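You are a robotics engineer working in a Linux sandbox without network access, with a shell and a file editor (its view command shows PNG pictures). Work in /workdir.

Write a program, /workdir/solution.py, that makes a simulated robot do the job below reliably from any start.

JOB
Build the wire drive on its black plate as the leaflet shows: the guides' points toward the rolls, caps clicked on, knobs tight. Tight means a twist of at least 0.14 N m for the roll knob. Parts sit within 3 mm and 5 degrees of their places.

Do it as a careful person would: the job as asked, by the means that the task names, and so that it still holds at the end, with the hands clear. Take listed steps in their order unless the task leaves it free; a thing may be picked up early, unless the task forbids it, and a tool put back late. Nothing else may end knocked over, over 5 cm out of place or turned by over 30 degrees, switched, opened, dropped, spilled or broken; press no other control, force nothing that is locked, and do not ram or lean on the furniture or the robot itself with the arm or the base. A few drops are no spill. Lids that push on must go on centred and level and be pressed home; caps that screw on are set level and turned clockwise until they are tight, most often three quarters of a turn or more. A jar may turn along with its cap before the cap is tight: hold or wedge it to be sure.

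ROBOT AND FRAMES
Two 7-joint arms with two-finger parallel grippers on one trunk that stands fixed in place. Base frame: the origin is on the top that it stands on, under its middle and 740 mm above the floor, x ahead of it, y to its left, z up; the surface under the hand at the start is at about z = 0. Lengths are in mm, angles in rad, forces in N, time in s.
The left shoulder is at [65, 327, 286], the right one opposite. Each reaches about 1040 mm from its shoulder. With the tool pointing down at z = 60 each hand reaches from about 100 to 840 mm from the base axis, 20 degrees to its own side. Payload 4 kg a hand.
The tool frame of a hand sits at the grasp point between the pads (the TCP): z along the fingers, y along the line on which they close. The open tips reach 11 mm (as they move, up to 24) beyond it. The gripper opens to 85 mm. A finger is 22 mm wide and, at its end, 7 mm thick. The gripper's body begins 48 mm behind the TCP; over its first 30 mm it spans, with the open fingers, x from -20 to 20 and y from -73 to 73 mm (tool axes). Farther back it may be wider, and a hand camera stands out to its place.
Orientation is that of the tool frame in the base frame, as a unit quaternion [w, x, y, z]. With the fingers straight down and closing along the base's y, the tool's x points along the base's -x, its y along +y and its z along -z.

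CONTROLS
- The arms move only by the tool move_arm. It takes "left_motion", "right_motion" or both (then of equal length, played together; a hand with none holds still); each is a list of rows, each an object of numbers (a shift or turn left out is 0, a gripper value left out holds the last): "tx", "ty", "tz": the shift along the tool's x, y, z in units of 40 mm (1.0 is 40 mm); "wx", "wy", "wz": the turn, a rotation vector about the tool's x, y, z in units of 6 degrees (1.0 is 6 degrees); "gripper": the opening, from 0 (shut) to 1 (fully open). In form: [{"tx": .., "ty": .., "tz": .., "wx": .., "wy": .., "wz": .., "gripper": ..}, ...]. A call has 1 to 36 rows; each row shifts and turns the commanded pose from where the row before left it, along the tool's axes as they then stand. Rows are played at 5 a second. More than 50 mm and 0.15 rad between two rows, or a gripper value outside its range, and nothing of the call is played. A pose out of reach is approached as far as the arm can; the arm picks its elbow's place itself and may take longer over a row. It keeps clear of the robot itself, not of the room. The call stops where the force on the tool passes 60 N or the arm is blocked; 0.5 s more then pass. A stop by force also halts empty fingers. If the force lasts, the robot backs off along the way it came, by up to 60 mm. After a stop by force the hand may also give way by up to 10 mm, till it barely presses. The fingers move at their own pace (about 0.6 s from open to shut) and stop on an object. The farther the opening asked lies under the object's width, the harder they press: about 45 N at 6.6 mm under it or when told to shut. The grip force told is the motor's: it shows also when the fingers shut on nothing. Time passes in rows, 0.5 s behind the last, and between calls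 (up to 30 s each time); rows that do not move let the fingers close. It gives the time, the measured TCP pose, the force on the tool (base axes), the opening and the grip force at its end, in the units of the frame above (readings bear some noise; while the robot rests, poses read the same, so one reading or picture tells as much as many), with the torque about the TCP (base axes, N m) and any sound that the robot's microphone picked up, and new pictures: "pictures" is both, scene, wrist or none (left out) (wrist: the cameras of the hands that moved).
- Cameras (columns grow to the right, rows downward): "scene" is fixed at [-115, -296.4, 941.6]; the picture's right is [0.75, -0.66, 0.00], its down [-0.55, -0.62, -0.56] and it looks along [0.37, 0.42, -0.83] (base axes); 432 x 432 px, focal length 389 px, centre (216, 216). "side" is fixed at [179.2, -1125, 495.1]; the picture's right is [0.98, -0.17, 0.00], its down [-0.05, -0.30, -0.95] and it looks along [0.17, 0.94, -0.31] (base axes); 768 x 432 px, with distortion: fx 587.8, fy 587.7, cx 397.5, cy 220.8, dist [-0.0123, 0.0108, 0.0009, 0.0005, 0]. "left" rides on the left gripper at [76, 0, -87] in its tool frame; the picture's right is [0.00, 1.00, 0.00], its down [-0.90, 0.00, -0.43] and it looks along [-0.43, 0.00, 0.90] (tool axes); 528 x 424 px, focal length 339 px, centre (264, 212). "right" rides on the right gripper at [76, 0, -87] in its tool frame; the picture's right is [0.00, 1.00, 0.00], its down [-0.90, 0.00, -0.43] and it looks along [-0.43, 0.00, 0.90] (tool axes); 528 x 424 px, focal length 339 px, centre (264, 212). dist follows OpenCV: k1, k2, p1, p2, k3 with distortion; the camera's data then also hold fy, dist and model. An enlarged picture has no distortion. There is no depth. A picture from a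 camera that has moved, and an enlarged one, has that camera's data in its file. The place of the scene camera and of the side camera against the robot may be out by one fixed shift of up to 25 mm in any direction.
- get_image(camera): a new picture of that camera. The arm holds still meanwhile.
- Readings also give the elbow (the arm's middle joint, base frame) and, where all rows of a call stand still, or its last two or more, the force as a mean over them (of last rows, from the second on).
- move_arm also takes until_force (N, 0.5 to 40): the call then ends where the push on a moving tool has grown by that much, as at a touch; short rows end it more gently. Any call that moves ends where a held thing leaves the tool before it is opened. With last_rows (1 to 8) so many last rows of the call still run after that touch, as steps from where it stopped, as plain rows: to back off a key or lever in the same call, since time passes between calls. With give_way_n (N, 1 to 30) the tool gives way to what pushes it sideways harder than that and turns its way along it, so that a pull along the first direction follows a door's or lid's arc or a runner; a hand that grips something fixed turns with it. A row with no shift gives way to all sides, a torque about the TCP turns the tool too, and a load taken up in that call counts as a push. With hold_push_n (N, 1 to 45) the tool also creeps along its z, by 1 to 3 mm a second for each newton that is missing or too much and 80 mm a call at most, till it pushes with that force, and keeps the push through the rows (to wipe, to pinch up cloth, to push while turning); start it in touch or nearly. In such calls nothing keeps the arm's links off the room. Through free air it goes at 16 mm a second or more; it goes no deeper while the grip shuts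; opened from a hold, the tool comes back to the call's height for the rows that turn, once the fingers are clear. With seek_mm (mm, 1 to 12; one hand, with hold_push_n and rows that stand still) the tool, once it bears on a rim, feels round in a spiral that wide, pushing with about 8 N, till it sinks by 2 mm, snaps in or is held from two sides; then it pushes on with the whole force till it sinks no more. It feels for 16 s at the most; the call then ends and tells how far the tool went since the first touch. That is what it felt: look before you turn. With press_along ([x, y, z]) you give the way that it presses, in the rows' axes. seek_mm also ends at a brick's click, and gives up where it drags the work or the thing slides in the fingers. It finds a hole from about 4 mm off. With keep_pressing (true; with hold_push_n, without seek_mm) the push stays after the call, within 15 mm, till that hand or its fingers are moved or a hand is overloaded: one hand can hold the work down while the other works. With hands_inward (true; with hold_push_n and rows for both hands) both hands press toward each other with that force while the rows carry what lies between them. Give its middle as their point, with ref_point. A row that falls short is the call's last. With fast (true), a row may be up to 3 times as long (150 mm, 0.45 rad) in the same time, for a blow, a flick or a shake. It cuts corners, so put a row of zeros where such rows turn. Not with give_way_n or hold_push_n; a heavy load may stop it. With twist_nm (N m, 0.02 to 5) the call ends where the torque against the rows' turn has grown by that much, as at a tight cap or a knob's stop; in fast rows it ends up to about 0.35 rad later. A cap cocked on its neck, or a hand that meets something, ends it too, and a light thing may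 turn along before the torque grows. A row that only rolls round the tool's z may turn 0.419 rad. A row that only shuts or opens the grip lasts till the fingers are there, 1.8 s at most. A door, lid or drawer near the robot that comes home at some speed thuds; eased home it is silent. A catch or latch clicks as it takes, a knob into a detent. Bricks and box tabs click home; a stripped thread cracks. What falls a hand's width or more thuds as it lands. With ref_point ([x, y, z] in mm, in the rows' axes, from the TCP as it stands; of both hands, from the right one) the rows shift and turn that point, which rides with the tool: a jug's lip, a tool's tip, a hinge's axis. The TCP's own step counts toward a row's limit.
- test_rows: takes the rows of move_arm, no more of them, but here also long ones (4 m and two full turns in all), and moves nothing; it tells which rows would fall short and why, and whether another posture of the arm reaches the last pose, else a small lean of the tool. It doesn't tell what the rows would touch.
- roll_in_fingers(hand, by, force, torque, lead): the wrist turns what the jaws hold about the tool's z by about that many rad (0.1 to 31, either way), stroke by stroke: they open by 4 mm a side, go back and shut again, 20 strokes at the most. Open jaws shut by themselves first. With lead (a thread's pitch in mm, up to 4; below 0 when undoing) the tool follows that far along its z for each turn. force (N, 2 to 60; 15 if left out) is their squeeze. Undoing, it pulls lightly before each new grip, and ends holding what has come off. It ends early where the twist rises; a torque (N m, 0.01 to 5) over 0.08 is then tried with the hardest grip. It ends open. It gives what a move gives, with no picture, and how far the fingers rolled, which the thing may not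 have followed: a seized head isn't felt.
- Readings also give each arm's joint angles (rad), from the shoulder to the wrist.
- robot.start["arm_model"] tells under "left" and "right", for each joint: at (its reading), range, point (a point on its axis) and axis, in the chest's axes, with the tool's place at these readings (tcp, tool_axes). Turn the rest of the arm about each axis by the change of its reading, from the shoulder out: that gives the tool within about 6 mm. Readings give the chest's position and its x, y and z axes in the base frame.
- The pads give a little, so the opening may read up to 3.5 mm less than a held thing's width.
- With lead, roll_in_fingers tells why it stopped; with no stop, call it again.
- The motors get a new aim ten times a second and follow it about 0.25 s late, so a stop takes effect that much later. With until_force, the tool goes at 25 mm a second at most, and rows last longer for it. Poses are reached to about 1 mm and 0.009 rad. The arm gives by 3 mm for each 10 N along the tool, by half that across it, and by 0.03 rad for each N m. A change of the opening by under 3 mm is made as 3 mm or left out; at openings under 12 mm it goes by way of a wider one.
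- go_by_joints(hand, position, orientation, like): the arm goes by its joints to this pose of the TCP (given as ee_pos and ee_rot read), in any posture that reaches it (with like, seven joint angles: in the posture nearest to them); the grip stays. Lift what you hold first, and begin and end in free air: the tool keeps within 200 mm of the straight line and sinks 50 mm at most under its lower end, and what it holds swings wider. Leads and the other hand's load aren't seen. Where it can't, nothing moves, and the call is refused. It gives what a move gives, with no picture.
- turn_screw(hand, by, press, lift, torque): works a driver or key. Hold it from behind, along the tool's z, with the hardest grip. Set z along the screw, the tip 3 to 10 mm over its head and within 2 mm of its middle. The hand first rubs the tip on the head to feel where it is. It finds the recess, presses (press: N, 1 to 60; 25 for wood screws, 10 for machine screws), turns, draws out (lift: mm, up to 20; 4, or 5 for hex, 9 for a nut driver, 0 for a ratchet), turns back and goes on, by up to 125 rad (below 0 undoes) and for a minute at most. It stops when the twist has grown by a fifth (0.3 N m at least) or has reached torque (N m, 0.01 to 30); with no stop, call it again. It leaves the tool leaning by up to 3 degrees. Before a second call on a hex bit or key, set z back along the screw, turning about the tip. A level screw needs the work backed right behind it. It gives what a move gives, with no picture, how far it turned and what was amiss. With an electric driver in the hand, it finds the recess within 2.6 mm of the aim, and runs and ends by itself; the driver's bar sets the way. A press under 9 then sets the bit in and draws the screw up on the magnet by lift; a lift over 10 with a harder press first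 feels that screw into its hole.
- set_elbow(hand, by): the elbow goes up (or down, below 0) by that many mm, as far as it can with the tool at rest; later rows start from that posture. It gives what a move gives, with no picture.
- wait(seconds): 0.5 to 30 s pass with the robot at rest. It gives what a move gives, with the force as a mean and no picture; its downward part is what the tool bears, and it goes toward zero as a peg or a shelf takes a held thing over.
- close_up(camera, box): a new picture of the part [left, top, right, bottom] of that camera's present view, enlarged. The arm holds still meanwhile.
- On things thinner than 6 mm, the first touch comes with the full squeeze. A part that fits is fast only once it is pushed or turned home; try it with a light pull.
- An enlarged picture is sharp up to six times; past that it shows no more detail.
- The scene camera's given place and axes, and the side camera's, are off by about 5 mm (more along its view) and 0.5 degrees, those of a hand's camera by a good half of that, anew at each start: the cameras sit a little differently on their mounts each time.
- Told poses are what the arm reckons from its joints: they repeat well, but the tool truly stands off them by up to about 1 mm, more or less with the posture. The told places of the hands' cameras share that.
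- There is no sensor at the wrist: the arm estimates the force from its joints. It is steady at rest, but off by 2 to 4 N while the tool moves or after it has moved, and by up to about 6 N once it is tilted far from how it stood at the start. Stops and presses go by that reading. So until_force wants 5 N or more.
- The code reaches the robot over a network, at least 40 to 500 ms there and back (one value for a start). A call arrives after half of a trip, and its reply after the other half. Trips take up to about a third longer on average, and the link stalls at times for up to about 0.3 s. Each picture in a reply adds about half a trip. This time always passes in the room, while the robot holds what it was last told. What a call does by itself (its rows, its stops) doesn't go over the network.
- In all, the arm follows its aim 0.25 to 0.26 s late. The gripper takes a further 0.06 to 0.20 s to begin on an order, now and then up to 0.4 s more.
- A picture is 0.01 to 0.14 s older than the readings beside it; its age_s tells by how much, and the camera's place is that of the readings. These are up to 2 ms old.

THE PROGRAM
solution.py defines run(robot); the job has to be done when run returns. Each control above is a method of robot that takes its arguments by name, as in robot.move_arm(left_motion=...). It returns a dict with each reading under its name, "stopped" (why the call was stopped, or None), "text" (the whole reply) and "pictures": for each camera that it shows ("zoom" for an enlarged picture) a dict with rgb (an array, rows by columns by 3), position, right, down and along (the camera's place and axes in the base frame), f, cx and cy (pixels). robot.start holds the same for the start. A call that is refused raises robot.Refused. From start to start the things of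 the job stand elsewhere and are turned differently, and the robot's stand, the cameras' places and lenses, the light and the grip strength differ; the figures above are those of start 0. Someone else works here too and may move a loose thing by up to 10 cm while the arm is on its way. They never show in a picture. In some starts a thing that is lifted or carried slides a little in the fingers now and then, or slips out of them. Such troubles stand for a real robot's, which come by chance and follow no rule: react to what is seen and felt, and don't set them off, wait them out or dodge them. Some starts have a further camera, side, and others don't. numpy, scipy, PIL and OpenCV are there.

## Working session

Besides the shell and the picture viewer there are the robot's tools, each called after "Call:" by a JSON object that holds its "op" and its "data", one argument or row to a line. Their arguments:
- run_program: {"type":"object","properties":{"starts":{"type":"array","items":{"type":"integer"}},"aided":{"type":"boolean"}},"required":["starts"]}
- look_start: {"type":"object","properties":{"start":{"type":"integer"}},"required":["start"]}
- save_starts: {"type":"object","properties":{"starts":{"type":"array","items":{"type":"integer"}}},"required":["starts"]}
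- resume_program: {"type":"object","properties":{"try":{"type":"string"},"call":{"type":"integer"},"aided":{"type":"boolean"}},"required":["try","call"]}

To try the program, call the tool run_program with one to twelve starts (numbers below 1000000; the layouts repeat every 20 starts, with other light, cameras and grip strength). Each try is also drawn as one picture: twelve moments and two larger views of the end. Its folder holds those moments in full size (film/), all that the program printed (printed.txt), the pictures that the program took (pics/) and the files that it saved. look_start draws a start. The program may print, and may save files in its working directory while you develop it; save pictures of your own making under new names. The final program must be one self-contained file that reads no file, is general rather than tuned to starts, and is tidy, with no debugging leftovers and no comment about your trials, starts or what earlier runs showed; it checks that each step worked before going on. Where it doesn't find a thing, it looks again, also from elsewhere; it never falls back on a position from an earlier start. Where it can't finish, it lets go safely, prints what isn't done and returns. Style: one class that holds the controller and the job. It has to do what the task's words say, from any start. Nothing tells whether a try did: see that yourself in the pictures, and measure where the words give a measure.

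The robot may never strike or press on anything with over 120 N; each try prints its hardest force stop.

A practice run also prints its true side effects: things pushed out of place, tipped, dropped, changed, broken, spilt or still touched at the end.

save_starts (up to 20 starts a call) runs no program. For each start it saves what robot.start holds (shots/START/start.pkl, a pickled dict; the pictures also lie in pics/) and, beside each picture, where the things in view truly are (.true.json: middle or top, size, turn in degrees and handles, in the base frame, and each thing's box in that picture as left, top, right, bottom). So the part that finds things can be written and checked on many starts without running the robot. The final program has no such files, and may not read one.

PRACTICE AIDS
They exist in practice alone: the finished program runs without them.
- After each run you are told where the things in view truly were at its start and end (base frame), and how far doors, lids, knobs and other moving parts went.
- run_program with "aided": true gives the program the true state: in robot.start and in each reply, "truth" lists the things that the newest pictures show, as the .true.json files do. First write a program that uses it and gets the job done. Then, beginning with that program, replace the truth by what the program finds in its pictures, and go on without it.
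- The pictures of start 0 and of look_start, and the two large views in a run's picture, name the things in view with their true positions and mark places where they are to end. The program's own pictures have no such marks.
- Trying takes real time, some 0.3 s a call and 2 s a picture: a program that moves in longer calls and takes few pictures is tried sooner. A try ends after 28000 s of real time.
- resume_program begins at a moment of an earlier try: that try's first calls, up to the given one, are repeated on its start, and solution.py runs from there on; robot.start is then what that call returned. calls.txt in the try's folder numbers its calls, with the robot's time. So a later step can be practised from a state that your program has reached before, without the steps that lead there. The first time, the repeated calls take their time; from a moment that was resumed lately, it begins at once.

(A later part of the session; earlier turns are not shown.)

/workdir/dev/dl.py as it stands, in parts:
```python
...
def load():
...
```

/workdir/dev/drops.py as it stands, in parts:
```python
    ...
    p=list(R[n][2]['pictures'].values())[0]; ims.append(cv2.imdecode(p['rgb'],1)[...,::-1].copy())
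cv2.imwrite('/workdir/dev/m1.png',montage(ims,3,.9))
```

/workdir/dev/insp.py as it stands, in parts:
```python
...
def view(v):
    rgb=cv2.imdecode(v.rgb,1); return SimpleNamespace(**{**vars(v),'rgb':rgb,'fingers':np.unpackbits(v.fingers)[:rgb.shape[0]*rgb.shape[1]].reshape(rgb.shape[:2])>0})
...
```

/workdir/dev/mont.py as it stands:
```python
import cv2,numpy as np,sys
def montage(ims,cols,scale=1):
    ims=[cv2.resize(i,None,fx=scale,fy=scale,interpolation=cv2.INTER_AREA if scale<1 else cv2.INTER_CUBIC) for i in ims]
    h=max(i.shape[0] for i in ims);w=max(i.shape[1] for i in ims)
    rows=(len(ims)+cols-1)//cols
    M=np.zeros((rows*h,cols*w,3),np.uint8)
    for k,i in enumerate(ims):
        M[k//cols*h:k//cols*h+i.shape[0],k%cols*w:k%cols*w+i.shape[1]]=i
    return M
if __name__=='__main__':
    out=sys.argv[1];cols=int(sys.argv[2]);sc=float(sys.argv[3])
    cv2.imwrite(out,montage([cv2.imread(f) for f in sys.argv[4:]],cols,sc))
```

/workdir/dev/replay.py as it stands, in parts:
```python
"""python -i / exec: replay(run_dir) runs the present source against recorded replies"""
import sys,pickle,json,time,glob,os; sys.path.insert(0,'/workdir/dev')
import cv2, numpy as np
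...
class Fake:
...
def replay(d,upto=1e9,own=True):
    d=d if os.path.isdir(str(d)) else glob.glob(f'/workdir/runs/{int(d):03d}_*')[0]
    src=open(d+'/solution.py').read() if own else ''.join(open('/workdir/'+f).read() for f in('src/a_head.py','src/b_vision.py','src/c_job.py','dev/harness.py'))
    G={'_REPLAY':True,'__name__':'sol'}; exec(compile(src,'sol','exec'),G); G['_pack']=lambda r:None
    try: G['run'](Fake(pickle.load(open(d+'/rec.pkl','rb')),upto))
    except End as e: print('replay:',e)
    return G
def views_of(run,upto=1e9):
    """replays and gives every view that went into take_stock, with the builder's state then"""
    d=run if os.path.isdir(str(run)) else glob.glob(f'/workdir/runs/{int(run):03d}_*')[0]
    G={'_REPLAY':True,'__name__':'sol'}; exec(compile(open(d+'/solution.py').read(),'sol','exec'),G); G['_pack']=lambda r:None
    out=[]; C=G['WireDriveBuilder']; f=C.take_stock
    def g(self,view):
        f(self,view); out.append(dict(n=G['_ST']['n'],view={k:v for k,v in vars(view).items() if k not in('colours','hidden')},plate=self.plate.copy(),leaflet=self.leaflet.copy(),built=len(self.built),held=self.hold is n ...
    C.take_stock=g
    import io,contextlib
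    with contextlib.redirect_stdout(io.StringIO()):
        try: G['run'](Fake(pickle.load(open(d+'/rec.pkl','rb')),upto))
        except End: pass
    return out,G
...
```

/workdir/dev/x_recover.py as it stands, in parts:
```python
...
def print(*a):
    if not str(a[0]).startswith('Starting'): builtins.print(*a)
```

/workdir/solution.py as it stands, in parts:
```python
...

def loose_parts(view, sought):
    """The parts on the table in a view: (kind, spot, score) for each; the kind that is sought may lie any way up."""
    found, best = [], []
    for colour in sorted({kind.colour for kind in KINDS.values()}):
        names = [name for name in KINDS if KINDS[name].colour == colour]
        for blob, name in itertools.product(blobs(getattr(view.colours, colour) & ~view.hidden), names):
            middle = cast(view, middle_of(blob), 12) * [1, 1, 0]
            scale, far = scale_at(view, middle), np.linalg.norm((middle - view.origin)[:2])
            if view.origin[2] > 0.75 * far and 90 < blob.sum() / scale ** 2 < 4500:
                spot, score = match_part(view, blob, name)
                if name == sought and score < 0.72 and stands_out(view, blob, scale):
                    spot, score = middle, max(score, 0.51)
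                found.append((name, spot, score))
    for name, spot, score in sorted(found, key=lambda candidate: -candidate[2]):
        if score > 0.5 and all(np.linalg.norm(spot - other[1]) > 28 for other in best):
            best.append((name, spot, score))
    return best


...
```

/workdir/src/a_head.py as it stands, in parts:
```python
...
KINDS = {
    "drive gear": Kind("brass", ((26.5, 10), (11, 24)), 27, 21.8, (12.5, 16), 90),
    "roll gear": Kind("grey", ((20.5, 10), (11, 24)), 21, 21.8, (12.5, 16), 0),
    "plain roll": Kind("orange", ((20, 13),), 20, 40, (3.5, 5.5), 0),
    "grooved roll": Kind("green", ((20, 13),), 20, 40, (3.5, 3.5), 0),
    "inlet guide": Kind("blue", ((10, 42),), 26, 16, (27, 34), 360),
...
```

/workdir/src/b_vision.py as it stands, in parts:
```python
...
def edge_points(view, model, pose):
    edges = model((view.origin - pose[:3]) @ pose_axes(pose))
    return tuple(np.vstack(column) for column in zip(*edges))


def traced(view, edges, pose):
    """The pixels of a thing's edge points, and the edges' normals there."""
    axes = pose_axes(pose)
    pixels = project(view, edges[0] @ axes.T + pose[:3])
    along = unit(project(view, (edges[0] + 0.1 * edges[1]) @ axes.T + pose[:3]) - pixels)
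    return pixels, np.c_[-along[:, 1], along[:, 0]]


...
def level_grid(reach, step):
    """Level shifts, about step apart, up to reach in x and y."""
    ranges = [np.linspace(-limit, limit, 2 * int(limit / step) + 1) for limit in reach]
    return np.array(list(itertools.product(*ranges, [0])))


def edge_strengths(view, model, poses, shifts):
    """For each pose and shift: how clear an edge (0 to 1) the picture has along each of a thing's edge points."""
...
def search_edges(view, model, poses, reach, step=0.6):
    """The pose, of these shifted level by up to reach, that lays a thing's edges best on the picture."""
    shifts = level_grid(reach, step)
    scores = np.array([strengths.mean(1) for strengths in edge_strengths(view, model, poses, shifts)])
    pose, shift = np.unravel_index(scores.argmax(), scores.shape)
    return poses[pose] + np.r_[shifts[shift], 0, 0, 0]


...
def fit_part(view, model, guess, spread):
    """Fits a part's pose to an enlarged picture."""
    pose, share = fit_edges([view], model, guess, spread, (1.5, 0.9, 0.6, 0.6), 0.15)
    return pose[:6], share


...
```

```bash
cd /workdir; cat > /tmp/e2.py <<'EOF'
import pickle,numpy as np
np.set_printoptions(suppress=True,precision=1)
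O=sorted(pickle.load(open('/tmp/e1_0.pkl','rb'))+pickle.load(open('/tmp/e1_1.pkl','rb')),key=lambda o:o[0])
print(len(O),np.mean([o[-1] for o in O]))
for i,run,n,name,said,spot,a,b,t in O:
    diff=np.linalg.norm(a[0][:2]-b[0][:2])>1 or abs((a[0][3]-b[0][3]+90)%180-90)>3
    fallen=' T' in said or 'False' in said
    if (not fallen and (diff or max(b[1:3])<0.86 or (b[3]<0.15 and 'middle' not in name))) or (fallen and max(b[1:3])>0.66):
        print(i,run,n,name[:3],said[:60].replace(name,''),'|',a[0][[0,1,3]],'%.2f %.2f %.2f'%a[1:],'|',b[0][[0,1,3]],'%.2f %.2f %.2f'%b[1:])
EOF
python3 /tmp/e2.py
```

```text
322 0.6317459337459588
0 020_start0 54 inl  True | [275.8 316.9  89.7] 0.91 0.96 0.62 | [275.8 316.9  89.7] 0.91 0.96 0.62
1 020_start0 71 mid  True | [554.1 384.3  72. ] 1.00 1.00 0.00 | [554.1 384.3  72. ] 1.00 1.00 0.00
2 020_start0 90 out  True | [231.5 142.5 187.7] 0.96 0.96 0.48 | [231.5 142.5 187.7] 0.96 0.96 0.48
4 020_start0 153 inl  True | [222.5 245.   26.8] 0.67 0.56 0.02 | [222.5 245.   26.8] 0.67 0.56 0.02
5 020_start0 173 inl  True | [361.6 260.  329.3] 1.00 1.00 0.51 | [361.6 260.  329.3] 1.00 1.00 0.51
17 020_start0 1342 out  True | [241.2 119.9 270. ] 1.00 1.00 0.49 | [241.2 119.9 270. ] 1.00 1.00 0.49
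18 020_start1 54 inl  True | [221.9 402.3 166.4] 1.00 0.98 0.54 | [221.9 402.3 166.4] 1.00 0.98 0.54
19 020_start1 71 mid  True | [375.7 396.9  78.1] 1.00 1.00 0.00 | [375.7 396.9  78.1] 1.00 1.00 0.00
20 020_start1 89 out  True | [268.2 313.2 142.8] 0.99 0.98 0.54 | [268.2 313.2 142.8] 0.99 0.98 0.54
22 020_start1 153 inl  True | [362.  263.3 149.5] 1.00 0.98 0.68 | [362.  263.3 149.5] 1.00 0.98 0.68
23 020_start1 290 out  True | [191.4 129.8 148.4] 0.61 0.56 0.12 | [206.6 120.3 145.5] 0.71 0.59 0.08
24 020_start1 307 out  True | [180.3 141.   89.5] 1.00 0.99 0.46 | [180.3 141.   89.5] 1.00 0.99 0.46
25 020_start2 56 inl  True | [561.9 314.2 281.5] 1.00 1.00 0.51 | [561.9 314.2 281.5] 1.00 1.00 0.51
26 020_start2 74 mid  True | [430.2  93.2   9.7] 0.97 0.98 0.00 | [430.2  93.2   9.7] 0.97 0.98 0.00
27 020_start2 88 out  True | [283.4 -12.8 206. ] 0.81 0.86 0.49 | [283.4 -12.8 206. ] 0.81 0.86 0.49
29 020_start2 206 inl  True | [420.3 120.1 210.8] 1.00 0.99 0.54 | [420.3 120.1 210.8] 1.00 0.99 0.54
30 020_start2 342 out  True | [214.3  31.9 185.8] 0.66 0.60 0.04 | [214.2  31.9 186. ] 0.70 0.61 0.04
31 020_start2 362 out  True | [199.5  19.5  59.8] 1.00 1.00 0.35 | [199.5  19.5  59.8] 1.00 1.00 0.35
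32 020_start3 54 inl  True | [166.4 236.6 308.1] 0.86 0.94 0.61 | [166.4 236.6 308.1] 0.86 0.94 0.61
33 020_start3 71 mid  True | [471.6 510.4  92.2] 1.00 1.00 0.00 | [471.6 510.4  92.2] 1.00 1.00 0.00
34 020_start3 85 out  True | [569.6 435.6 325.5] 0.97 0.96 0.48 | [569.6 435.6 325.5] 0.97 0.96 0.48
37 020_start3 434 out  True | [517.9 360.7 330.1] 1.00 0.98 0.45 | [517.9 360.7 330.1] 1.00 0.98 0.45
38 021_start0 54 inl  True | [275.9 316.9  89.5] 0.88 0.94 0.58 | [275.9 316.9  89.5] 0.88 0.94 0.58
39 021_start0 73 mid  True | [554.4 384.4  72. ] 1.00 1.00 0.00 | [554.4 384.4  72. ] 1.00 1.00 0.00
40 021_start0 93 out  True | [231.1 142.6 187.5] 0.95 0.98 0.47 | [231.1 142.6 187.5] 0.95 0.98 0.47
42 021_start0 154 inl  True | [179.6 221.3  30.6] 0.90 0.91 0.52 | [179.6 221.3  30.6] 0.90 0.91 0.52
44 021_start0 194 mid  True | [481.  380.7 150.5] 1.00 0.99 0.00 | [481.  380.7 150.5] 1.00 0.99 0.00
47 021_start0 247 out  True | [240.3 120.7 179.8] 0.97 0.98 0.51 | [240.3 120.7 179.8] 0.97 0.98 0.51
48 021_start1 54 inl  True | [221.7 402.4 166.3] 1.00 0.97 0.55 | [221.7 402.4 166.3] 1.00 0.97 0.55
49 021_start1 71 mid  True | [375.8 396.9  78.2] 1.00 1.00 0.00 | [375.8 396.9  78.2] 1.00 1.00 0.00
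50 021_start1 90 out  True | [268.5 314.1 141.5] 0.89 0.94 0.30 | [268.5 314.1 141.5] 0.89 0.94 0.30
53 021_start1 168 inl  True | [179.9 219.7 181.6] 1.00 1.00 0.55 | [179.9 219.7 181.6] 1.00 1.00 0.55
55 021_start1 209 mid  True | [382.  417.  120.6] 0.68 0.42 0.00 | [382.  417.  120.6] 0.68 0.42 0.00
56 021_start1 227 mid  True | [380.6 420.6  30.5] 1.00 1.00 0.00 | [380.6 420.6  30.5] 1.00 1.00 0.00
57 021_start1 240 mid  True | [416.7 364.    8. ] 0.97 0.97 0.00 | [416.7 364.    8. ] 0.97 0.97 0.00
59 021_start1 278 out  True | [220.9 180.5 269.7] 1.00 0.95 0.49 | [220.9 180.5 269.7] 1.00 0.95 0.49
60 021_start4 54 inl  True | [327.  140.   60.2] 0.97 0.95 0.49 | [327.  140.   60.2] 0.97 0.95 0.49
61 021_start4 70 mid  True | [393.7 129.7  31.5] 0.96 0.99 0.00 | [393.7 129.7  31.5] 0.96 0.99 0.00
62 021_start4 83 out  True | [467.4  30.7  96.1] 0.84 0.94 0.20 | [467.4  30.7  96.1] 0.84 0.94 0.20
64 021_start4 143 inl  True | [300.6 200.3  59.8] 0.99 0.99 0.59 | [300.6 200.3  59.8] 0.99 0.99 0.59
66 021_start4 182 mid  True | [439.9 200.7  30.1] 1.00 0.99 0.00 | [439.9 200.7  30.1] 1.00 0.99 0.00
67 021_start4 202 out  True | [204.8  13.5 287.6] 0.33 0.30 0.13 | [224.9   0.6 107.2] 0.79 0.61 0.10
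68 021_start4 222 out  True | [159.5  41.   59.2] 1.00 0.99 0.45 | [159.5  41.   59.2] 1.00 0.99 0.45
69 021_start5 53 inl  True | [188.9  16.9 166.7] 0.96 0.97 0.45 | [188.9  16.9 166.7] 0.96 0.97 0.45
70 021_start5 72 mid  True | [570.5 350.1 132. ] 0.99 0.95 0.00 | [570.5 350.1 132. ] 0.99 0.95 0.00
71 021_start5 88 out  True | [427.9 249.   82.7] 0.87 0.90 0.42 | [427.9 249.   82.7] 0.87 0.90 0.42
73 021_start5 151 inl  True | [300.  160.4 270.1] 0.95 0.98 0.60 | [300.  160.4 270.1] 0.95 0.98 0.60
75 021_start5 227 mid  True | [499.9 340.   59.4] 1.00 0.99 0.00 | [499.9 340.   59.4] 1.00 0.99 0.00
76 021_start5 247 out  True | [447.6 245.3  -0.8] 0.55 0.56 0.04 | [433.3 230.  360.4] 0.84 0.69 0.04
77 021_start5 265 out  True | [440.  240.7 149.7] 1.00 0.99 0.65 | [440.  240.7 149.7] 1.00 0.99 0.65
78 021_start6 56 inl  True | [487.  334.7  79.1] 0.99 0.99 0.48 | [487.  334.7  79.1] 0.99 0.99 0.48
79 021_start6 71 mid  True | [318.4 186.7 127.3] 0.96 0.97 0.00 | [318.4 186.7 127.3] 0.96 0.97 0.00
80 021_start6 85 out  True | [514.5 426.4 312.5] 0.74 0.84 0.50 | [514.5 426.4 312.5] 0.74 0.84 0.50
82 021_start6 146 inl  True | [461.3 343.5  60.3] 1.00 1.00 0.48 | [461.3 343.5  60.3] 1.00 1.00 0.48
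87 021_start6 260 mid  True | [335.5 192.   60.2] 0.42 0.28 0.00 | [333.5 188.5  59.9] 0.68 0.45 0.00
88 021_start6 277 mid  True | [338.8 240.3 119.4] 1.00 0.67 0.00 | [338.8 240.3 119.4] 1.00 0.67 0.00
90 021_start6 317 out  True | [521.5 440.1 330. ] 0.92 0.90 0.44 | [521.5 440.1 330. ] 0.92 0.90 0.44
91 021_start7 54 inl  True | [140.4 156.9 289.5] 0.99 0.98 0.60 | [140.4 156.9 289.5] 0.99 0.98 0.60
92 021_start7 70 mid  True | [182.5 347.8  90.1] 0.97 0.98 0.00 | [182.5 347.8  90.1] 0.97 0.98 0.00
93 021_start7 86 out  True | [407.4  69.8  73.7] 0.97 0.99 0.52 | [407.4  69.8  73.7] 0.97 0.99 0.52
95 021_start7 151 inl  True | [139.7 160.3  90.1] 1.00 0.99 0.43 | [139.7 160.3  90.1] 1.00 0.99 0.43
96 021_start7 173 mid  True | [159.8 239.4  90.4] 1.00 1.00 0.00 | [159.8 239.4  90.4] 1.00 1.00 0.00
97 021_start7 193 out  True | [407.1  69.8  74. ] 0.91 0.97 0.54 | [407.1  69.8  74. ] 0.91 0.97 0.54
139 023_start2 349 inl  True | [561.7 314.3 281.5] 1.00 0.99 0.53 | [561.7 314.3 281.5] 1.00 0.99 0.53
140 023_start2 393 inl  True | [360.5  59.4 270.2] 0.86 0.91 0.54 | [360.5  59.4 270.2] 0.86 0.91 0.54
141 023_start2 413 mid  True | [429.9  92.7   7.9] 0.91 0.94 0.00 | [429.9  92.7   7.9] 0.91 0.94 0.00
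142 023_start2 436 out  True | [282.9 -12.  207.8] 0.80 0.83 0.06 | [282.9 -12.  207.8] 0.80 0.83 0.06
165 023_start7 351 inl  True | [140.7 157.4 289.4] 0.94 0.97 0.48 | [140.7 157.4 289.4] 0.94 0.97 0.48
166 023_start7 383 inl  True | [299.9 200.3 269.5] 0.96 1.00 0.46 | [299.9 200.3 269.5] 0.96 1.00 0.46
167 023_start7 402 mid  True | [183.2 348.2  90. ] 0.95 0.98 0.00 | [183.2 348.2  90. ] 0.95 0.98 0.00
168 023_start7 418 mid  True | [179.7 240.2  91.2] 1.00 1.00 0.00 | [179.7 240.2  91.2] 1.00 1.00 0.00
169 023_start7 438 out  True | [407.   69.4  74. ] 0.89 0.94 0.55 | [407.   69.4  74. ] 0.89 0.94 0.55
182 024_start60 247 inl  True | [275.9 317.   89.8] 0.97 0.97 0.48 | [275.9 317.   89.8] 0.97 0.97 0.48
183 024_start60 270 mid  True | [554.1 385.6  72. ] 1.00 1.00 0.00 | [554.1 385.6  72. ] 1.00 1.00 0.00
184 024_start60 292 out  True | [231.3 142.8 187.5] 0.95 0.97 0.47 | [231.3 142.8 187.5] 0.95 0.97 0.47
201 024_start61 276 inl  True | [222.1 401.9 166.3] 1.00 0.97 0.46 | [222.1 401.9 166.3] 1.00 0.97 0.46
202 024_start61 292 inl  True | [219.9 240.7 179.9] 1.00 0.98 0.56 | [219.9 240.7 179.9] 1.00 0.98 0.56
203 024_start61 315 mid  True | [375.9 395.8  76.8] 1.00 1.00 0.00 | [375.9 395.8  76.8] 1.00 1.00 0.00
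204 024_start61 337 out  True | [268.3 313.2 141.7] 0.89 0.96 0.31 | [268.3 313.2 141.7] 0.89 0.96 0.31
220 024_start62 254 inl  True | [562.2 314.2 281.4] 1.00 1.00 0.53 | [562.2 314.2 281.4] 1.00 1.00 0.53
221 024_start62 273 mid  True | [429.8  92.8   7.8] 0.89 0.92 0.00 | [429.8  92.8   7.8] 0.89 0.92 0.00
222 024_start62 294 out  True | [283.8 -11.9 205.2] 0.78 0.87 0.32 | [283.8 -11.9 205.2] 0.78 0.87 0.32
239 024_start63 261 inl  True | [166.7 236.6 307.9] 0.87 0.91 0.60 | [166.7 236.6 307.9] 0.87 0.91 0.60
240 024_start63 284 mid  True | [471.6 510.8  94.1] 1.00 1.00 0.00 | [471.6 510.8  94.1] 1.00 1.00 0.00
241 024_start63 304 out  True | [569.5 435.7 325.5] 0.99 0.96 0.46 | [569.5 435.7 325.5] 0.99 0.96 0.46
257 024_start64 259 inl  True | [325.7 139.1  60.2] 0.96 0.97 0.40 | [325.7 139.1  60.2] 0.96 0.97 0.40
258 024_start64 279 mid  True | [391.8 130.   31.8] 0.97 0.98 0.00 | [391.8 130.   31.8] 0.97 0.98 0.00
259 024_start64 299 out  True | [466.3  31.2  96.1] 0.84 0.91 0.24 | [466.3  31.2  96.1] 0.84 0.91 0.24
275 024_start65 257 inl  True | [189.2  17.3 167.2] 0.97 0.98 0.67 | [189.2  17.3 167.2] 0.97 0.98 0.67
276 024_start65 277 mid  True | [571.4 350.6 132. ] 0.96 0.97 0.00 | [571.4 350.6 132. ] 0.96 0.97 0.00
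277 024_start65 298 out  True | [428.4 249.1  82.7] 0.99 0.98 0.40 | [428.4 249.1  82.7] 0.99 0.98 0.40
296 024_start66 285 inl  True | [488.  334.2  78.4] 0.99 0.94 0.52 | [488.  334.2  78.4] 0.99 0.94 0.52
297 024_start66 306 mid  True | [318.7 185.7 127.2] 1.00 1.00 0.00 | [318.7 185.7 127.2] 1.00 1.00 0.00
298 024_start66 327 out  True | [514.9 425.1 311.9] 0.89 0.94 0.31 | [514.9 425.1 311.9] 0.89 0.94 0.31
316 024_start67 267 inl  True | [140.8 157.1 289.7] 0.94 0.97 0.48 | [140.8 157.1 289.7] 0.94 0.97 0.48
317 024_start67 286 mid  True | [182.8 347.6  90.4] 0.99 0.98 0.00 | [182.8 347.6  90.4] 0.99 0.98 0.00
318 024_start67 302 mid  True | [180.5 240.6  90.5] 0.99 0.99 0.00 | [180.5 240.6  90.5] 0.99 0.99 0.00
319 024_start67 322 out  True | [406.6  69.6  75.7] 0.90 0.91 0.29 | [406.6  69.6  75.7] 0.90 0.91 0.29
336 024_start68 261 inl  True | [323.8 312.1 336.8] 1.00 0.98 0.52 | [323.8 312.1 336.8] 1.00 0.98 0.52
337 024_start68 284 mid  True | [306.1 252.3  80.6] 0.97 0.97 0.00 | [306.1 252.3  80.6] 0.97 0.97 0.00
338 024_start68 304 out  True | [159.4 391.8 311.8] 0.97 0.99 0.28 | [159.4 391.8 311.8] 0.97 0.99 0.28
339 024_start68 321 out  True | [159.6 240.3 300.1] 0.91 0.97 0.51 | [159.6 240.3 300.1] 0.91 0.97 0.51
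354 024_start69 244 inl  True | [210.9 108.8 123.6] 0.99 0.99 0.45 | [210.9 108.8 123.6] 0.99 0.99 0.45
355 024_start69 267 mid  True | [466.2 341.4   6.2] 0.96 0.98 0.00 | [466.2 341.4   6.2] 0.96 0.98 0.00
356 024_start69 289 out  True | [146.3 347.3 269.8] 1.00 1.00 0.47 | [146.3 347.3 269.8] 1.00 1.00 0.47
357 024_start69 306 out  True | [160.5 239.2 270.6] 0.87 0.90 0.61 | [160.5 239.2 270.6] 0.87 0.90 0.61
375 024_start70 251 inl  True | [287.9 284.7 144.3] 0.54 0.68 0.06 | [289.7 283.4 141.1] 0.96 0.97 0.61
376 024_start70 271 mid  True | [232.9 367.1 149. ] 0.93 0.91 0.00 | [232.9 367.1 149. ] 0.93 0.91 0.00
377 024_start70 287 mid  True | [240.2 240.5 149.5] 1.00 0.99 0.00 | [240.2 240.5 149.5] 1.00 0.99 0.00
378 024_start70 307 out  True | [162.8 169.8 186.8] 0.80 0.84 0.44 | [162.8 169.8 186.8] 0.80 0.84 0.44
395 024_start71 270 inl  True | [209.5 240.8 136.4] 0.93 0.99 0.49 | [209.5 240.8 136.4] 0.93 0.99 0.49
396 024_start71 290 mid  True | [224.   84.   41.1] 0.96 0.98 0.00 | [224.   84.   41.1] 0.96 0.98 0.00
397 024_start71 311 out  True | [ 89.1 199.8 331.4] 0.88 0.89 0.37 | [ 89.1 199.8 331.4] 0.88 0.89 0.37
413 025_start72 259 inl  True | [534.  382.8 233.6] 0.99 0.99 0.53 | [534.  382.8 233.6] 0.99 0.99 0.53
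414 025_start72 280 mid  True | [432.6 254.8  93.1] 1.00 0.99 0.00 | [432.6 254.8  93.1] 1.00 0.99 0.00
415 025_start72 300 out  True | [410.2 322.9 138.3] 0.87 0.86 0.35 | [410.2 322.9 138.3] 0.87 0.86 0.35
439 025_start73 254 inl  True | [456.3 242.2 355.4] 0.88 0.96 0.53 | [456.3 242.2 355.4] 0.88 0.96 0.53
440 025_start73 273 mid  True | [401.2 481.4 111.3] 0.99 0.99 0.00 | [401.2 481.4 111.3] 0.99 0.99 0.00
441 025_start73 296 out  True | [273.  230.6 123.4] 0.86 0.90 0.32 | [273.  230.6 123.4] 0.86 0.90 0.32
459 025_start74 266 inl  True | [375.2 322.6 130.7] 0.95 0.97 0.44 | [375.2 322.6 130.7] 0.95 0.97 0.44
460 025_start74 289 mid  True | [ 27.2 105.7 147.2] 0.99 1.00 0.00 | [ 27.2 105.7 147.2] 0.99 1.00 0.00
461 025_start74 305 mid  True | [139.9 100.1 150. ] 1.00 0.99 0.00 | [139.9 100.1 150. ] 1.00 0.99 0.00
462 025_start74 325 out  True | [254.8 158.5  83.9] 0.88 0.97 0.61 | [254.8 158.5  83.9] 0.88 0.97 0.61
478 025_start75 257 inl  True | [379.4 169.4  58.4] 0.97 0.98 0.57 | [379.4 169.4  58.4] 0.97 0.98 0.57
479 025_start75 270 inl  True | [389.1 117.5 343.5] 1.00 0.98 0.49 | [389.1 117.5 343.5] 1.00 0.98 0.49
480 025_start75 290 mid  True | [306.5 160.1 114.3] 0.92 0.92 0.00 | [306.5 160.1 114.3] 0.92 0.92 0.00
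481 025_start75 310 out  True | [339.3 237.6 161.2] 0.84 0.88 0.48 | [339.3 237.6 161.2] 0.84 0.88 0.48
497 025_start76 242 inl  True | [278.4 419.7  49.2] 0.99 0.94 0.37 | [278.4 419.7  49.2] 0.99 0.94 0.37
498 025_start76 259 inl  True | [319.7 459.7  59.9] 1.00 1.00 0.45 | [319.7 459.7  59.9] 1.00 1.00 0.45
499 025_start76 279 mid  True | [372.8 315.3  55.7] 0.96 0.98 0.00 | [372.8 315.3  55.7] 0.96 0.98 0.00
500 025_start76 299 out  True | [607.5 294.5  17.7] 0.86 0.89 0.34 | [607.5 294.5  17.7] 0.86 0.89 0.34
519 025_start77 276 inl  True | [250.4 243.   87.3] 0.96 0.97 0.55 | [250.4 243.   87.3] 0.96 0.97 0.55
520 025_start77 297 mid  True | [183.8  92.5  68.2] 0.96 0.97 0.00 | [183.8  92.5  68.2] 0.96 0.97 0.00
521 025_start77 320 out  True | [288.3 376.3   7.2] 0.96 0.98 0.45 | [288.3 376.3   7.2] 0.96 0.98 0.45
522 025_start77 337 out  True | [340.9 419.7 359.8] 0.86 0.82 0.40 | [340.9 419.7 359.8] 0.86 0.82 0.40
539 025_start78 279 inl  True | [449.6  55.8 264.8] 0.96 0.97 0.30 | [449.6  55.8 264.8] 0.96 0.97 0.30
540 025_start78 299 mid  True | [482.4 143.  172.8] 1.00 1.00 0.00 | [482.4 143.  172.8] 1.00 1.00 0.00
541 025_start78 319 out  True | [493.1 -82.  118.2] 0.94 0.97 0.44 | [493.1 -82.  118.2] 0.94 0.97 0.44
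542 025_start78 337 out  True | [480.3  59.3 119.6] 0.94 0.99 0.30 | [480.3  59.3 119.6] 0.94 0.99 0.30
560 025_start79 254 inl  True | [130.1  11.1 354.6] 1.00 0.99 0.58 | [130.1  11.1 354.6] 1.00 0.99 0.58
561 025_start79 274 mid  True | [269.1 129.    5.4] 0.86 0.92 0.00 | [269.1 129.    5.4] 0.86 0.92 0.00
562 025_start79 295 out  True | [ 98.1 186.6  79.7] 0.99 0.97 0.54 | [ 98.1 186.6  79.7] 0.99 0.97 0.54
578 025_start80 245 inl  True | [275.7 316.8  89.4] 0.96 1.00 0.56 | [275.7 316.8  89.4] 0.96 1.00 0.56
579 025_start80 268 mid  True | [554.1 385.2  72.2] 1.00 1.00 0.00 | [554.1 385.2  72.2] 1.00 1.00 0.00
580 025_start80 290 out  True | [231.6 142.8 187.5] 0.91 0.96 0.46 | [231.6 142.8 187.5] 0.91 0.96 0.46
598 025_start81 287 inl  True | [221.7 402.3 166.3] 1.00 0.99 0.38 | [221.7 402.3 166.3] 1.00 0.99 0.38
599 025_start81 303 inl  True | [220.1 240.5 179.6] 1.00 1.00 0.58 | [220.1 240.5 179.6] 1.00 1.00 0.58
600 025_start81 326 mid  True | [375.2 397.   77.8] 1.00 1.00 0.00 | [375.2 397.   77.8] 1.00 1.00 0.00
601 025_start81 348 out  True | [268.  313.  141.4] 0.95 0.96 0.30 | [268.  313.  141.4] 0.95 0.96 0.30
619 025_start82 370 inl  True | [561.4 314.4 281.6] 0.97 0.97 0.49 | [561.4 314.4 281.6] 0.97 0.97 0.49
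620 025_start82 389 mid  True | [429.7  93.1   8.2] 0.84 0.91 0.00 | [429.7  93.1   8.2] 0.84 0.91 0.00
621 025_start82 411 out  True | [283.9 -10.7 207.5] 0.81 0.75 0.16 | [283.9 -10.7 207.5] 0.81 0.75 0.16
638 025_start83 262 inl  True | [166.1 236.6 307.9] 0.88 0.94 0.58 | [166.1 236.6 307.9] 0.88 0.94 0.58
639 025_start83 285 mid  True | [472.7 510.8  93.2] 1.00 1.00 0.00 | [472.7 510.8  93.2] 1.00 1.00 0.00
640 025_start83 305 out  True | [570.8 435.5 325.5] 0.97 0.95 0.47 | [570.8 435.5 325.5] 0.97 0.95 0.47
656 026_start0 258 inl  True | [276.2 316.9  90.1] 0.96 0.98 0.61 | [276.2 316.9  90.1] 0.96 0.98 0.61
657 026_start0 275 mid  True | [554.4 384.6  72.2] 1.00 1.00 0.00 | [554.4 384.6  72.2] 1.00 1.00 0.00
671 026_start1 260 inl  True | [221.8 402.1 166.3] 1.00 0.98 0.44 | [221.8 402.1 166.3] 1.00 0.98 0.44
672 026_start1 276 inl  True | [219.5 239.7 179.7] 1.00 1.00 0.55 | [219.5 239.7 179.7] 1.00 1.00 0.55
673 026_start1 299 mid  True | [375.7 396.7  77.9] 1.00 1.00 0.00 | [375.7 396.7  77.9] 1.00 1.00 0.00
674 026_start1 321 out  True | [268.4 313.9 141.3] 0.89 0.93 0.29 | [268.4 313.9 141.3] 0.89 0.93 0.29
699 026_start3 258 inl  True | [166.8 236.3 308. ] 0.91 0.98 0.61 | [166.8 236.3 308. ] 0.91 0.98 0.61
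700 026_start3 282 mid  True | [471.4 510.2  93.8] 1.00 1.00 0.00 | [471.4 510.2  93.8] 1.00 1.00 0.00
701 026_start3 302 out  True | [569.5 435.6 325.5] 0.97 0.96 0.45 | [569.5 435.6 325.5] 0.97 0.96 0.45
720 026_start4 285 out  True | [467.7  30.9  96.2] 0.84 0.90 0.28 | [467.7  30.9  96.2] 0.84 0.90 0.28
734 026_start5 270 inl  True | [188.9  17.9 167.2] 0.97 0.99 0.66 | [188.9  17.9 167.2] 0.97 0.99 0.66
735 026_start5 290 mid  True | [570.9 350.7 132.4] 0.97 0.98 0.00 | [570.9 350.7 132.4] 0.97 0.98 0.00
736 026_start5 310 out  True | [427.5 249.   83.2] 0.97 0.97 0.39 | [427.5 249.   83.2] 0.97 0.97 0.39
755 026_start6 286 inl  True | [487.3 335.1  79.2] 0.99 1.00 0.63 | [487.3 335.1  79.2] 0.99 1.00 0.63
756 026_start6 306 mid  True | [318.7 187.  127.2] 0.93 0.95 0.00 | [318.7 187.  127.2] 0.93 0.95 0.00
757 026_start6 326 out  True | [514.5 426.5 312.3] 0.91 0.93 0.47 | [514.5 426.5 312.3] 0.91 0.93 0.47
772 026_start8 247 inl  True | [322.7 312.2 336.8] 0.87 0.97 0.48 | [322.7 312.2 336.8] 0.87 0.97 0.48
773 026_start8 270 mid  True | [305.7 252.9  80.8] 0.99 0.99 0.00 | [305.7 252.9  80.8] 0.99 0.99 0.00
774 026_start8 290 out  True | [153.1 399.3 311.9] 0.40 0.29 0.03 | [159.8 391.9 312. ] 0.97 0.93 0.29
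775 026_start8 307 out  True | [159.5 239.1 300.3] 0.92 0.98 0.53 | [159.5 239.1 300.3] 0.92 0.98 0.53
834 030_start14 398 inl  [True < [218.9  81.9] T90/90>] | [218.4  79.9  60.4] 0.72 0.53 0.00 | [218.4  79.9  60.4] 0.72 0.53 0.00
893 031_start11 478 out  [True < [268.9 112.4] T90/270>] | [271.4 110.  304.9] 0.74 0.70 0.00 | [269.4 112.4 301.5] 0.76 0.67 0.01
977 031_start13 577 out  [True < [250.9 420.4] T90/90>] | [255.  408.2 138.3] 0.70 0.60 0.15 | [256.3 406.9 138.6] 0.79 0.67 0.16
978 031_start13 595 out  [True < [315.7 467.2] T90/90>] | [315.4 467.8 300.9] 0.78 0.71 0.02 | [315.2 467.7 300.1] 0.83 0.76 0.01
1131 032_start2 311 mid  [True < [422.2 -22.3]>] | [416.3 -22.9 115.2] 0.53 0.60 0.00 | [416.3 -22.9 115.2] 0.53 0.60 0.00
1155 032_start4 302 out  [True < [463.2  20.3] T90/0>] | [466.5  31.9  96.1] 0.84 0.91 0.34 | [466.5  31.9  96.1] 0.84 0.91 0.34
1188 032_start6 698 out  [True < [514.4 426.4]>] | [514.4 426.4 312.4] 0.71 0.82 0.52 | [514.4 426.4 312.4] 0.71 0.82 0.52
1284 033_start87 313 mid  [True < [160.6 241.9] T90/90>] | [160.2 240.3  89. ] 0.38 0.26 0.00 | [171.7 227.5  87.8] 0.72 0.52 0.00
1285 033_start87 330 mid  [True < [159.9 251.4] T90/90>] | [158.4 237.2  -0.3] 0.42 0.34 0.00 | [171.  235.6  89.4] 0.68 0.51 0.00
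1291 033_start87 428 mid  [True < [160.1 241.6] T90/270>] | [159.8 240.   89.9] 0.36 0.26 0.00 | [171.4 227.2  89.9] 0.71 0.51 0.00
1292 033_start87 445 mid  [True < [160.9 241. ] T90/90>] | [160.5 241.2  89.5] 0.39 0.24 0.00 | [171.9 226.6  87.9] 0.70 0.50 0.00
1294 033_start87 479 mid  [True < [159.7 240. ] T90/90>] | [159.6 238.4  89.1] 0.37 0.19 0.00 | [171.1 225.9  89. ] 0.75 0.48 0.00
1322 033_start89 239 inl  [True < [212.6 108.7]>] | [211.8 109.6 121.6] 0.83 0.97 0.04 | [212.6 108.7 123.2] 0.93 0.97 0.39
1342 033_start90 243 inl  [True < [287.3 283.3]>] | [287.3 283.3 304.1] 0.58 0.65 0.07 | [289.5 283.4 139.7] 0.97 0.98 0.35
1365 033_start91 313 out  [True < [ 87.8 198.7]>] | [ 80.2 202.9 330.5] 0.42 0.48 0.07 | [ 86.3 199.6 331.8] 0.75 0.71 0.21
```

```bash
cd /workdir; cat > /tmp/e3.py <<'EOF'
import sys,pickle,time,numpy as np; sys.path.insert(0,'/workdir/dev'); sys.path.insert(0,'/workdir')
import replay, io, contextlib, cv2
np.set_printoptions(suppress=True,precision=1)
d='/workdir/runs/'+sys.argv[1]; upto=int(sys.argv[2]); name=sys.argv[3]
G={'_REPLAY':True,'__name__':'sol'}; exec(compile(open(d+'/solution.py').read(),'sol','exec'),G); G['_pack']=lambda r:None
C=G['WireDriveBuilder']; f=C.take_stock; lp=G['loose_parts']; out=[]
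def g(self,view):
    f(self,view)
    r=[(x[1][:2],round(x[2],2),round(0.012*np.linalg.norm(x[1]-view.origin)/x[2]**3,1)) for x in lp(view,self.sought) if x[0]==name]
    if r or G['_ST']['n']>upto-3: out.append(f"{G['_ST']['n']} {r} -> {[(p.spot[:2],round(p.error,1)) for p in self.loose if p.name==name]}")
    G['_V']=view
C.take_stock=g
with contextlib.redirect_stdout(io.StringIO()):
    try: G['run'](replay.Fake(pickle.load(open(d+'/rec.pkl','rb')),upto))
    except replay.End: pass
print('\n'.join(out).replace('array','').replace('np.float64',''))
v=G['_V']; im=v.rgb.copy(); m=getattr(v.colours,G['KINDS'][name].colour); im2=im.copy(); im2[m]=(255,255,255); im2[v.hidden]//=2
cv2.imwrite('/workdir/dev/m1.png',np.hstack([im,im2])[...,::-1])
EOF
python3 /tmp/e3.py 033_start90 245 "inlet guide"
```

```text
33 [(([285.89, 289.8 ]), (0.61), (24.8))] -> [(([285.89, 289.8 ]), (24.8))]
51 [(([289.62, 281.23]), (0.7), (17.5))] -> [(([289.62, 281.23]), (17.5))]
51 [(([288.94, 285.32]), (0.7), (17.4))] -> [(([288.94, 285.32]), (17.4))]
54 [(([284.59, 290.35]), (0.54), (20.0))] -> [(([288.94, 285.32]), (17.4))]
72 [(([286.85, 290.62]), (0.74), (7.7))] -> [(([286.85, 290.62]), (7.7))]
112 [(([279.79, 289.79]), (0.76), (6.3))] -> [(([279.79, 289.79]), (6.3))]
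244 [(([288.39, 286.7 ]), (0.65), (9.8))] -> [(([279.79, 289.79]), (6.3))]
```

```bash
cd /workdir; cat > /tmp/e4.py <<'EOF'
import sys,pickle,numpy as np,cv2; sys.path.insert(0,'/workdir/dev'); sys.path.insert(0,'/workdir')
import insp, solution as S
from mont import montage
from functools import partial
D=pickle.load(open('/workdir/data/insp.pkl','rb'))
O={o[0]:o for o in pickle.load(open('/tmp/e1_0.pkl','rb'))+pickle.load(open('/tmp/e1_1.pkl','rb'))}
ims=[]
for i in map(int,sys.argv[1:]):
    v=insp.view(D[i]['close']); pose=O[i][7][0]; im=v.rgb.copy()
    px=S.traced(v,S.edge_points(v,partial(S.whole_edges,D[i]['name']),pose),pose)[0]
    for p in px: cv2.circle(im,tuple(int(x) for x in p),1,(0,255,0),-1)
    cv2.putText(im,str(i),(5,20),0,.7,(255,255,255),2); ims.append(im[...,::-1].copy())
cv2.imwrite('/workdir/dev/m1.png',montage(ims,3,.8))
EOF
python3 /tmp/e4.py 142 621 62 88 1365 1131
```

```text
(no output)
```

View /workdir/dev/m1.png

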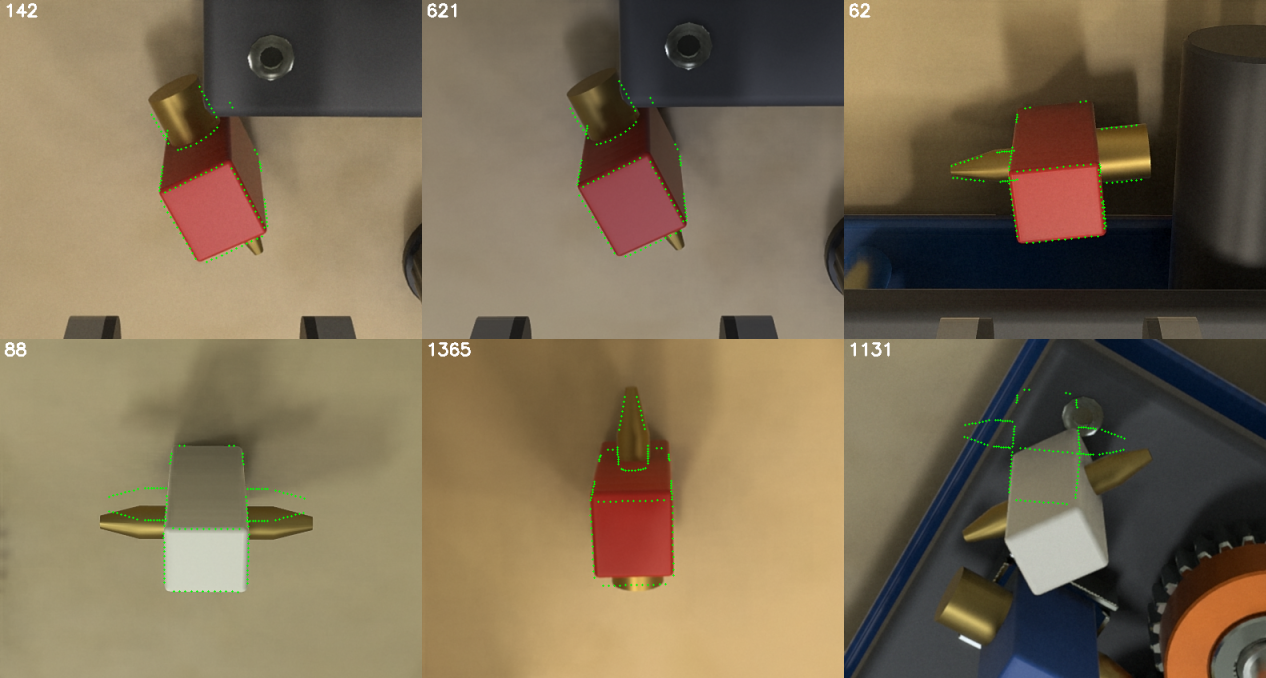

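```bash
cd /workdir; cat > /tmp/e5.py <<'EOF'
import sys,pickle,time,numpy as np; sys.path.insert(0,'/workdir/dev'); sys.path.insert(0,'/workdir')
import insp, solution as S
from functools import partial
D=pickle.load(open('/workdir/data/insp.pkl','rb'))
def ms(view,name,spot,reach):
    model, period = partial(S.whole_edges, name), S.KINDS[name].period
    poses = [np.r_[spot, yaw, 0, 0] for yaw in range(0, period or 1, 6)]
    pose, share = S.fit_part(view, model, S.search_edges(view, model, poses, (reach, reach)), [2, 2, 0.5, 5 * (period > 0)])
    g=S.search_edges(view, model, [pose+[0,0,0,180,0,0]], (1.8,1.8))
    p2,s2=S.fit_part(view, model, g, [2, 2, 0.5, 5])
    b=[next(S.edge_strengths(view, partial(S.brass_edges,name), [p], S.level_grid((0.6,0.6),0.3))).mean(1).max() for p in (pose,p2)]
    return pose,share,s2,b
k=int(sys.argv[1]); out=[]
for i,d in enumerate(D):
    if 'guide' not in d['name'] or i%2!=k: continue
    v=insp.view(d['close']); t=time.time()
    out.append((i,d['run'],d['n'],d['name'],d['said'],d['spot'],ms(v,d['name'],d['spot'],15),time.time()-t))
pickle.dump(out,open(f'/tmp/e5_{k}.pkl','wb'))
EOF
(OMP_NUM_THREADS=1 python3 /tmp/e5.py 0 & OMP_NUM_THREADS=1 python3 /tmp/e5.py 1; wait)
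cat > /tmp/e6.py <<'EOF'
import pickle,numpy as np
np.set_printoptions(suppress=True,precision=1)
L=lambda n:{o[0]:o for k in (0,1) for o in pickle.load(open(f'/tmp/{n}_{k}.pkl','rb'))}
O,N=L('e1'),L('e5'); print(np.mean([o[-1] for o in N.values()]))
for i in sorted(N):
    _,run,n,name,said,spot,c,t=N[i]; b=O[i][7]; per=180 if 'mid' in name else 360
    diff=np.linalg.norm(c[0][:2]-b[0][:2])>1.5 or abs((c[0][3]-b[0][3]+per/2)%per-per/2)>3
    if c[1]>0.62 and (diff or c[1]<0.86 or (per==360 and (c[1]-c[2]<0.1 or c[3][0]-c[3][1]<0.2))):
        print(i,run[:11],name[:3],'T' if ' T' in said[3:] and 'T9' in said else '',b[0][[0,1,3]],'%.2f'%b[2],'|',c[0][[0,1,3]],'%.2f %.2f'%c[1:3],'b %.2f %.2f'%tuple(c[3]))
EOF
python3 /tmp/e6.py
```

```text
1.396206894276305
27 020_start2 out  [283.4 -12.8 206. ] 0.86 | [283.5 -12.7 206.6] 0.85 0.82 b 0.65 0.24
46 021_start0 out  [263.8 106.2 360. ] 0.42 | [270.3 107.2 269.8] 0.69 0.55 b 0.65 0.48
50 021_start1 out  [268.5 314.1 141.5] 0.94 | [268.6 314.  141.5] 0.94 0.81 b 0.62 0.42
55 021_start1 mid  [382.  417.  120.6] 0.42 | [382.4 418.2  29.8] 0.71 0.70 b 0.59 0.59
67 021_start4 out  [224.9   0.6 107.2] 0.61 | [226.5  -0.  196.9] 0.66 0.65 b 0.30 0.29
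76 021_start5 out  [433.3 230.  360.4] 0.69 | [433.4 229.8  -1.9] 0.73 0.71 b 0.25 0.05
80 021_start6 out  [514.5 426.4 312.5] 0.84 | [514.5 426.4 312.7] 0.85 0.60 b 0.58 0.16
88 021_start6 mid  [338.8 240.3 119.4] 0.67 | [335.7 238.6 119.7] 0.65 0.66 b 0.74 0.74
142 023_start2 out  [282.9 -12.  207.8] 0.83 | [283.5 -12.  205.7] 0.86 0.76 b 0.53 0.36
222 024_start62 out  [283.8 -11.9 205.2] 0.87 | [284.  -11.9 205.4] 0.85 0.80 b 0.52 0.30
241 024_start63 out  [569.5 435.7 325.5] 0.96 | [569.4 435.8 325.2] 0.97 0.88 b 0.63 0.18
259 024_start64 out  [466.3  31.2  96.1] 0.91 | [466.5  31.2  95.9] 0.89 0.84 b 0.70 0.40
298 024_start66 out  [514.9 425.1 311.9] 0.94 | [514.8 425.1 311.6] 0.91 0.85 b 0.56 0.30
336 024_start68 inl  [323.8 312.1 336.8] 0.98 | [323.9 312.  337.2] 0.98 0.91 b 0.72 0.32
378 024_start70 out  [162.8 169.8 186.8] 0.84 | [162.8 169.8 187.1] 0.83 0.73 b 0.62 0.33
415 025_start72 out  [410.2 322.9 138.3] 0.86 | [410.7 322.9 136.9] 0.85 0.61 b 0.63 0.33
441 025_start73 out  [273.  230.6 123.4] 0.90 | [273.  230.5 123.1] 0.88 0.81 b 0.70 0.39
481 025_start75 out  [339.3 237.6 161.2] 0.88 | [339.4 237.6 161.2] 0.89 0.81 b 0.66 0.42
500 025_start76 out  [607.5 294.5  17.7] 0.89 | [607.6 294.6  18.1] 0.90 0.84 b 0.62 0.33
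522 025_start77 out  [340.9 419.7 359.8] 0.82 | [341.3 419.7  -0.1] 0.88 0.80 b 0.65 0.29
542 025_start78 out  [480.3  59.3 119.6] 0.99 | [480.3  59.2 119.6] 0.98 0.90 b 0.67 0.39
580 025_start80 out  [231.6 142.8 187.5] 0.96 | [231.7 142.7 187. ] 0.96 0.89 b 0.69 0.32
621 025_start82 out  [283.9 -10.7 207.5] 0.75 | [284.4 -10.7 207.1] 0.77 0.71 b 0.49 0.32
640 025_start83 out  [570.8 435.5 325.5] 0.95 | [570.7 435.6 325.2] 0.96 0.87 b 0.64 0.16
720 026_start4 out  [467.7  30.9  96.2] 0.90 | [467.9  30.9  95.8] 0.91 0.81 b 0.69 0.35
736 026_start5 out  [427.5 249.   83.2] 0.97 | [427.4 248.9  82.6] 0.96 0.90 b 0.68 0.32
893 031_start11 out T [269.4 112.4 301.5] 0.67 | [269.7 112.5 304.2] 0.72 0.68 b 0.05 0.04
977 031_start13 out T [256.3 406.9 138.6] 0.67 | [256.5 407.  137.7] 0.73 0.52 b 0.24 0.09
978 031_start13 out T [315.2 467.7 300.1] 0.76 | [317.1 467.2 210.7] 0.78 0.63 b 0.55 0.21
1097 032_start10 out  [163.4 169.8 186.8] 0.86 | [163.4 169.8 187.1] 0.87 0.78 b 0.61 0.32
1188 032_start6 out  [514.4 426.4 312.4] 0.82 | [514.4 426.4 312.8] 0.81 0.62 b 0.61 0.17
1221 033_start84 out  [486.5  22.9 206. ] 0.50 | [479.9   7.3 185.3] 0.76 0.57 b 0.14 0.12
1222 033_start84 out  [466.1  31.4  96.2] 0.87 | [466.3  31.4  96.1] 0.88 0.89 b 0.71 0.38
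1304 033_start88 inl  [324.  312.  336.8] 0.98 | [324.  312.  337.4] 0.98 0.89 b 0.75 0.31
1322 033_start89 inl  [212.6 108.7 123.2] 0.97 | [212.6 108.6 122.9] 0.96 0.88 b 0.73 0.39
1345 033_start90 out  [162.7 170.1 186.8] 0.89 | [162.8 170.1 187.2] 0.89 0.88 b 0.62 0.31
1365 033_start91 out  [ 86.3 199.6 331.8] 0.71 | [ 87.8 198.7 331.7] 0.95 0.79 b 0.58 0.30
1383 033_start92 out  [410.5 322.9 137.7] 0.99 | [410.7 322.9 137.2] 0.99 0.89 b 0.64 0.34
```

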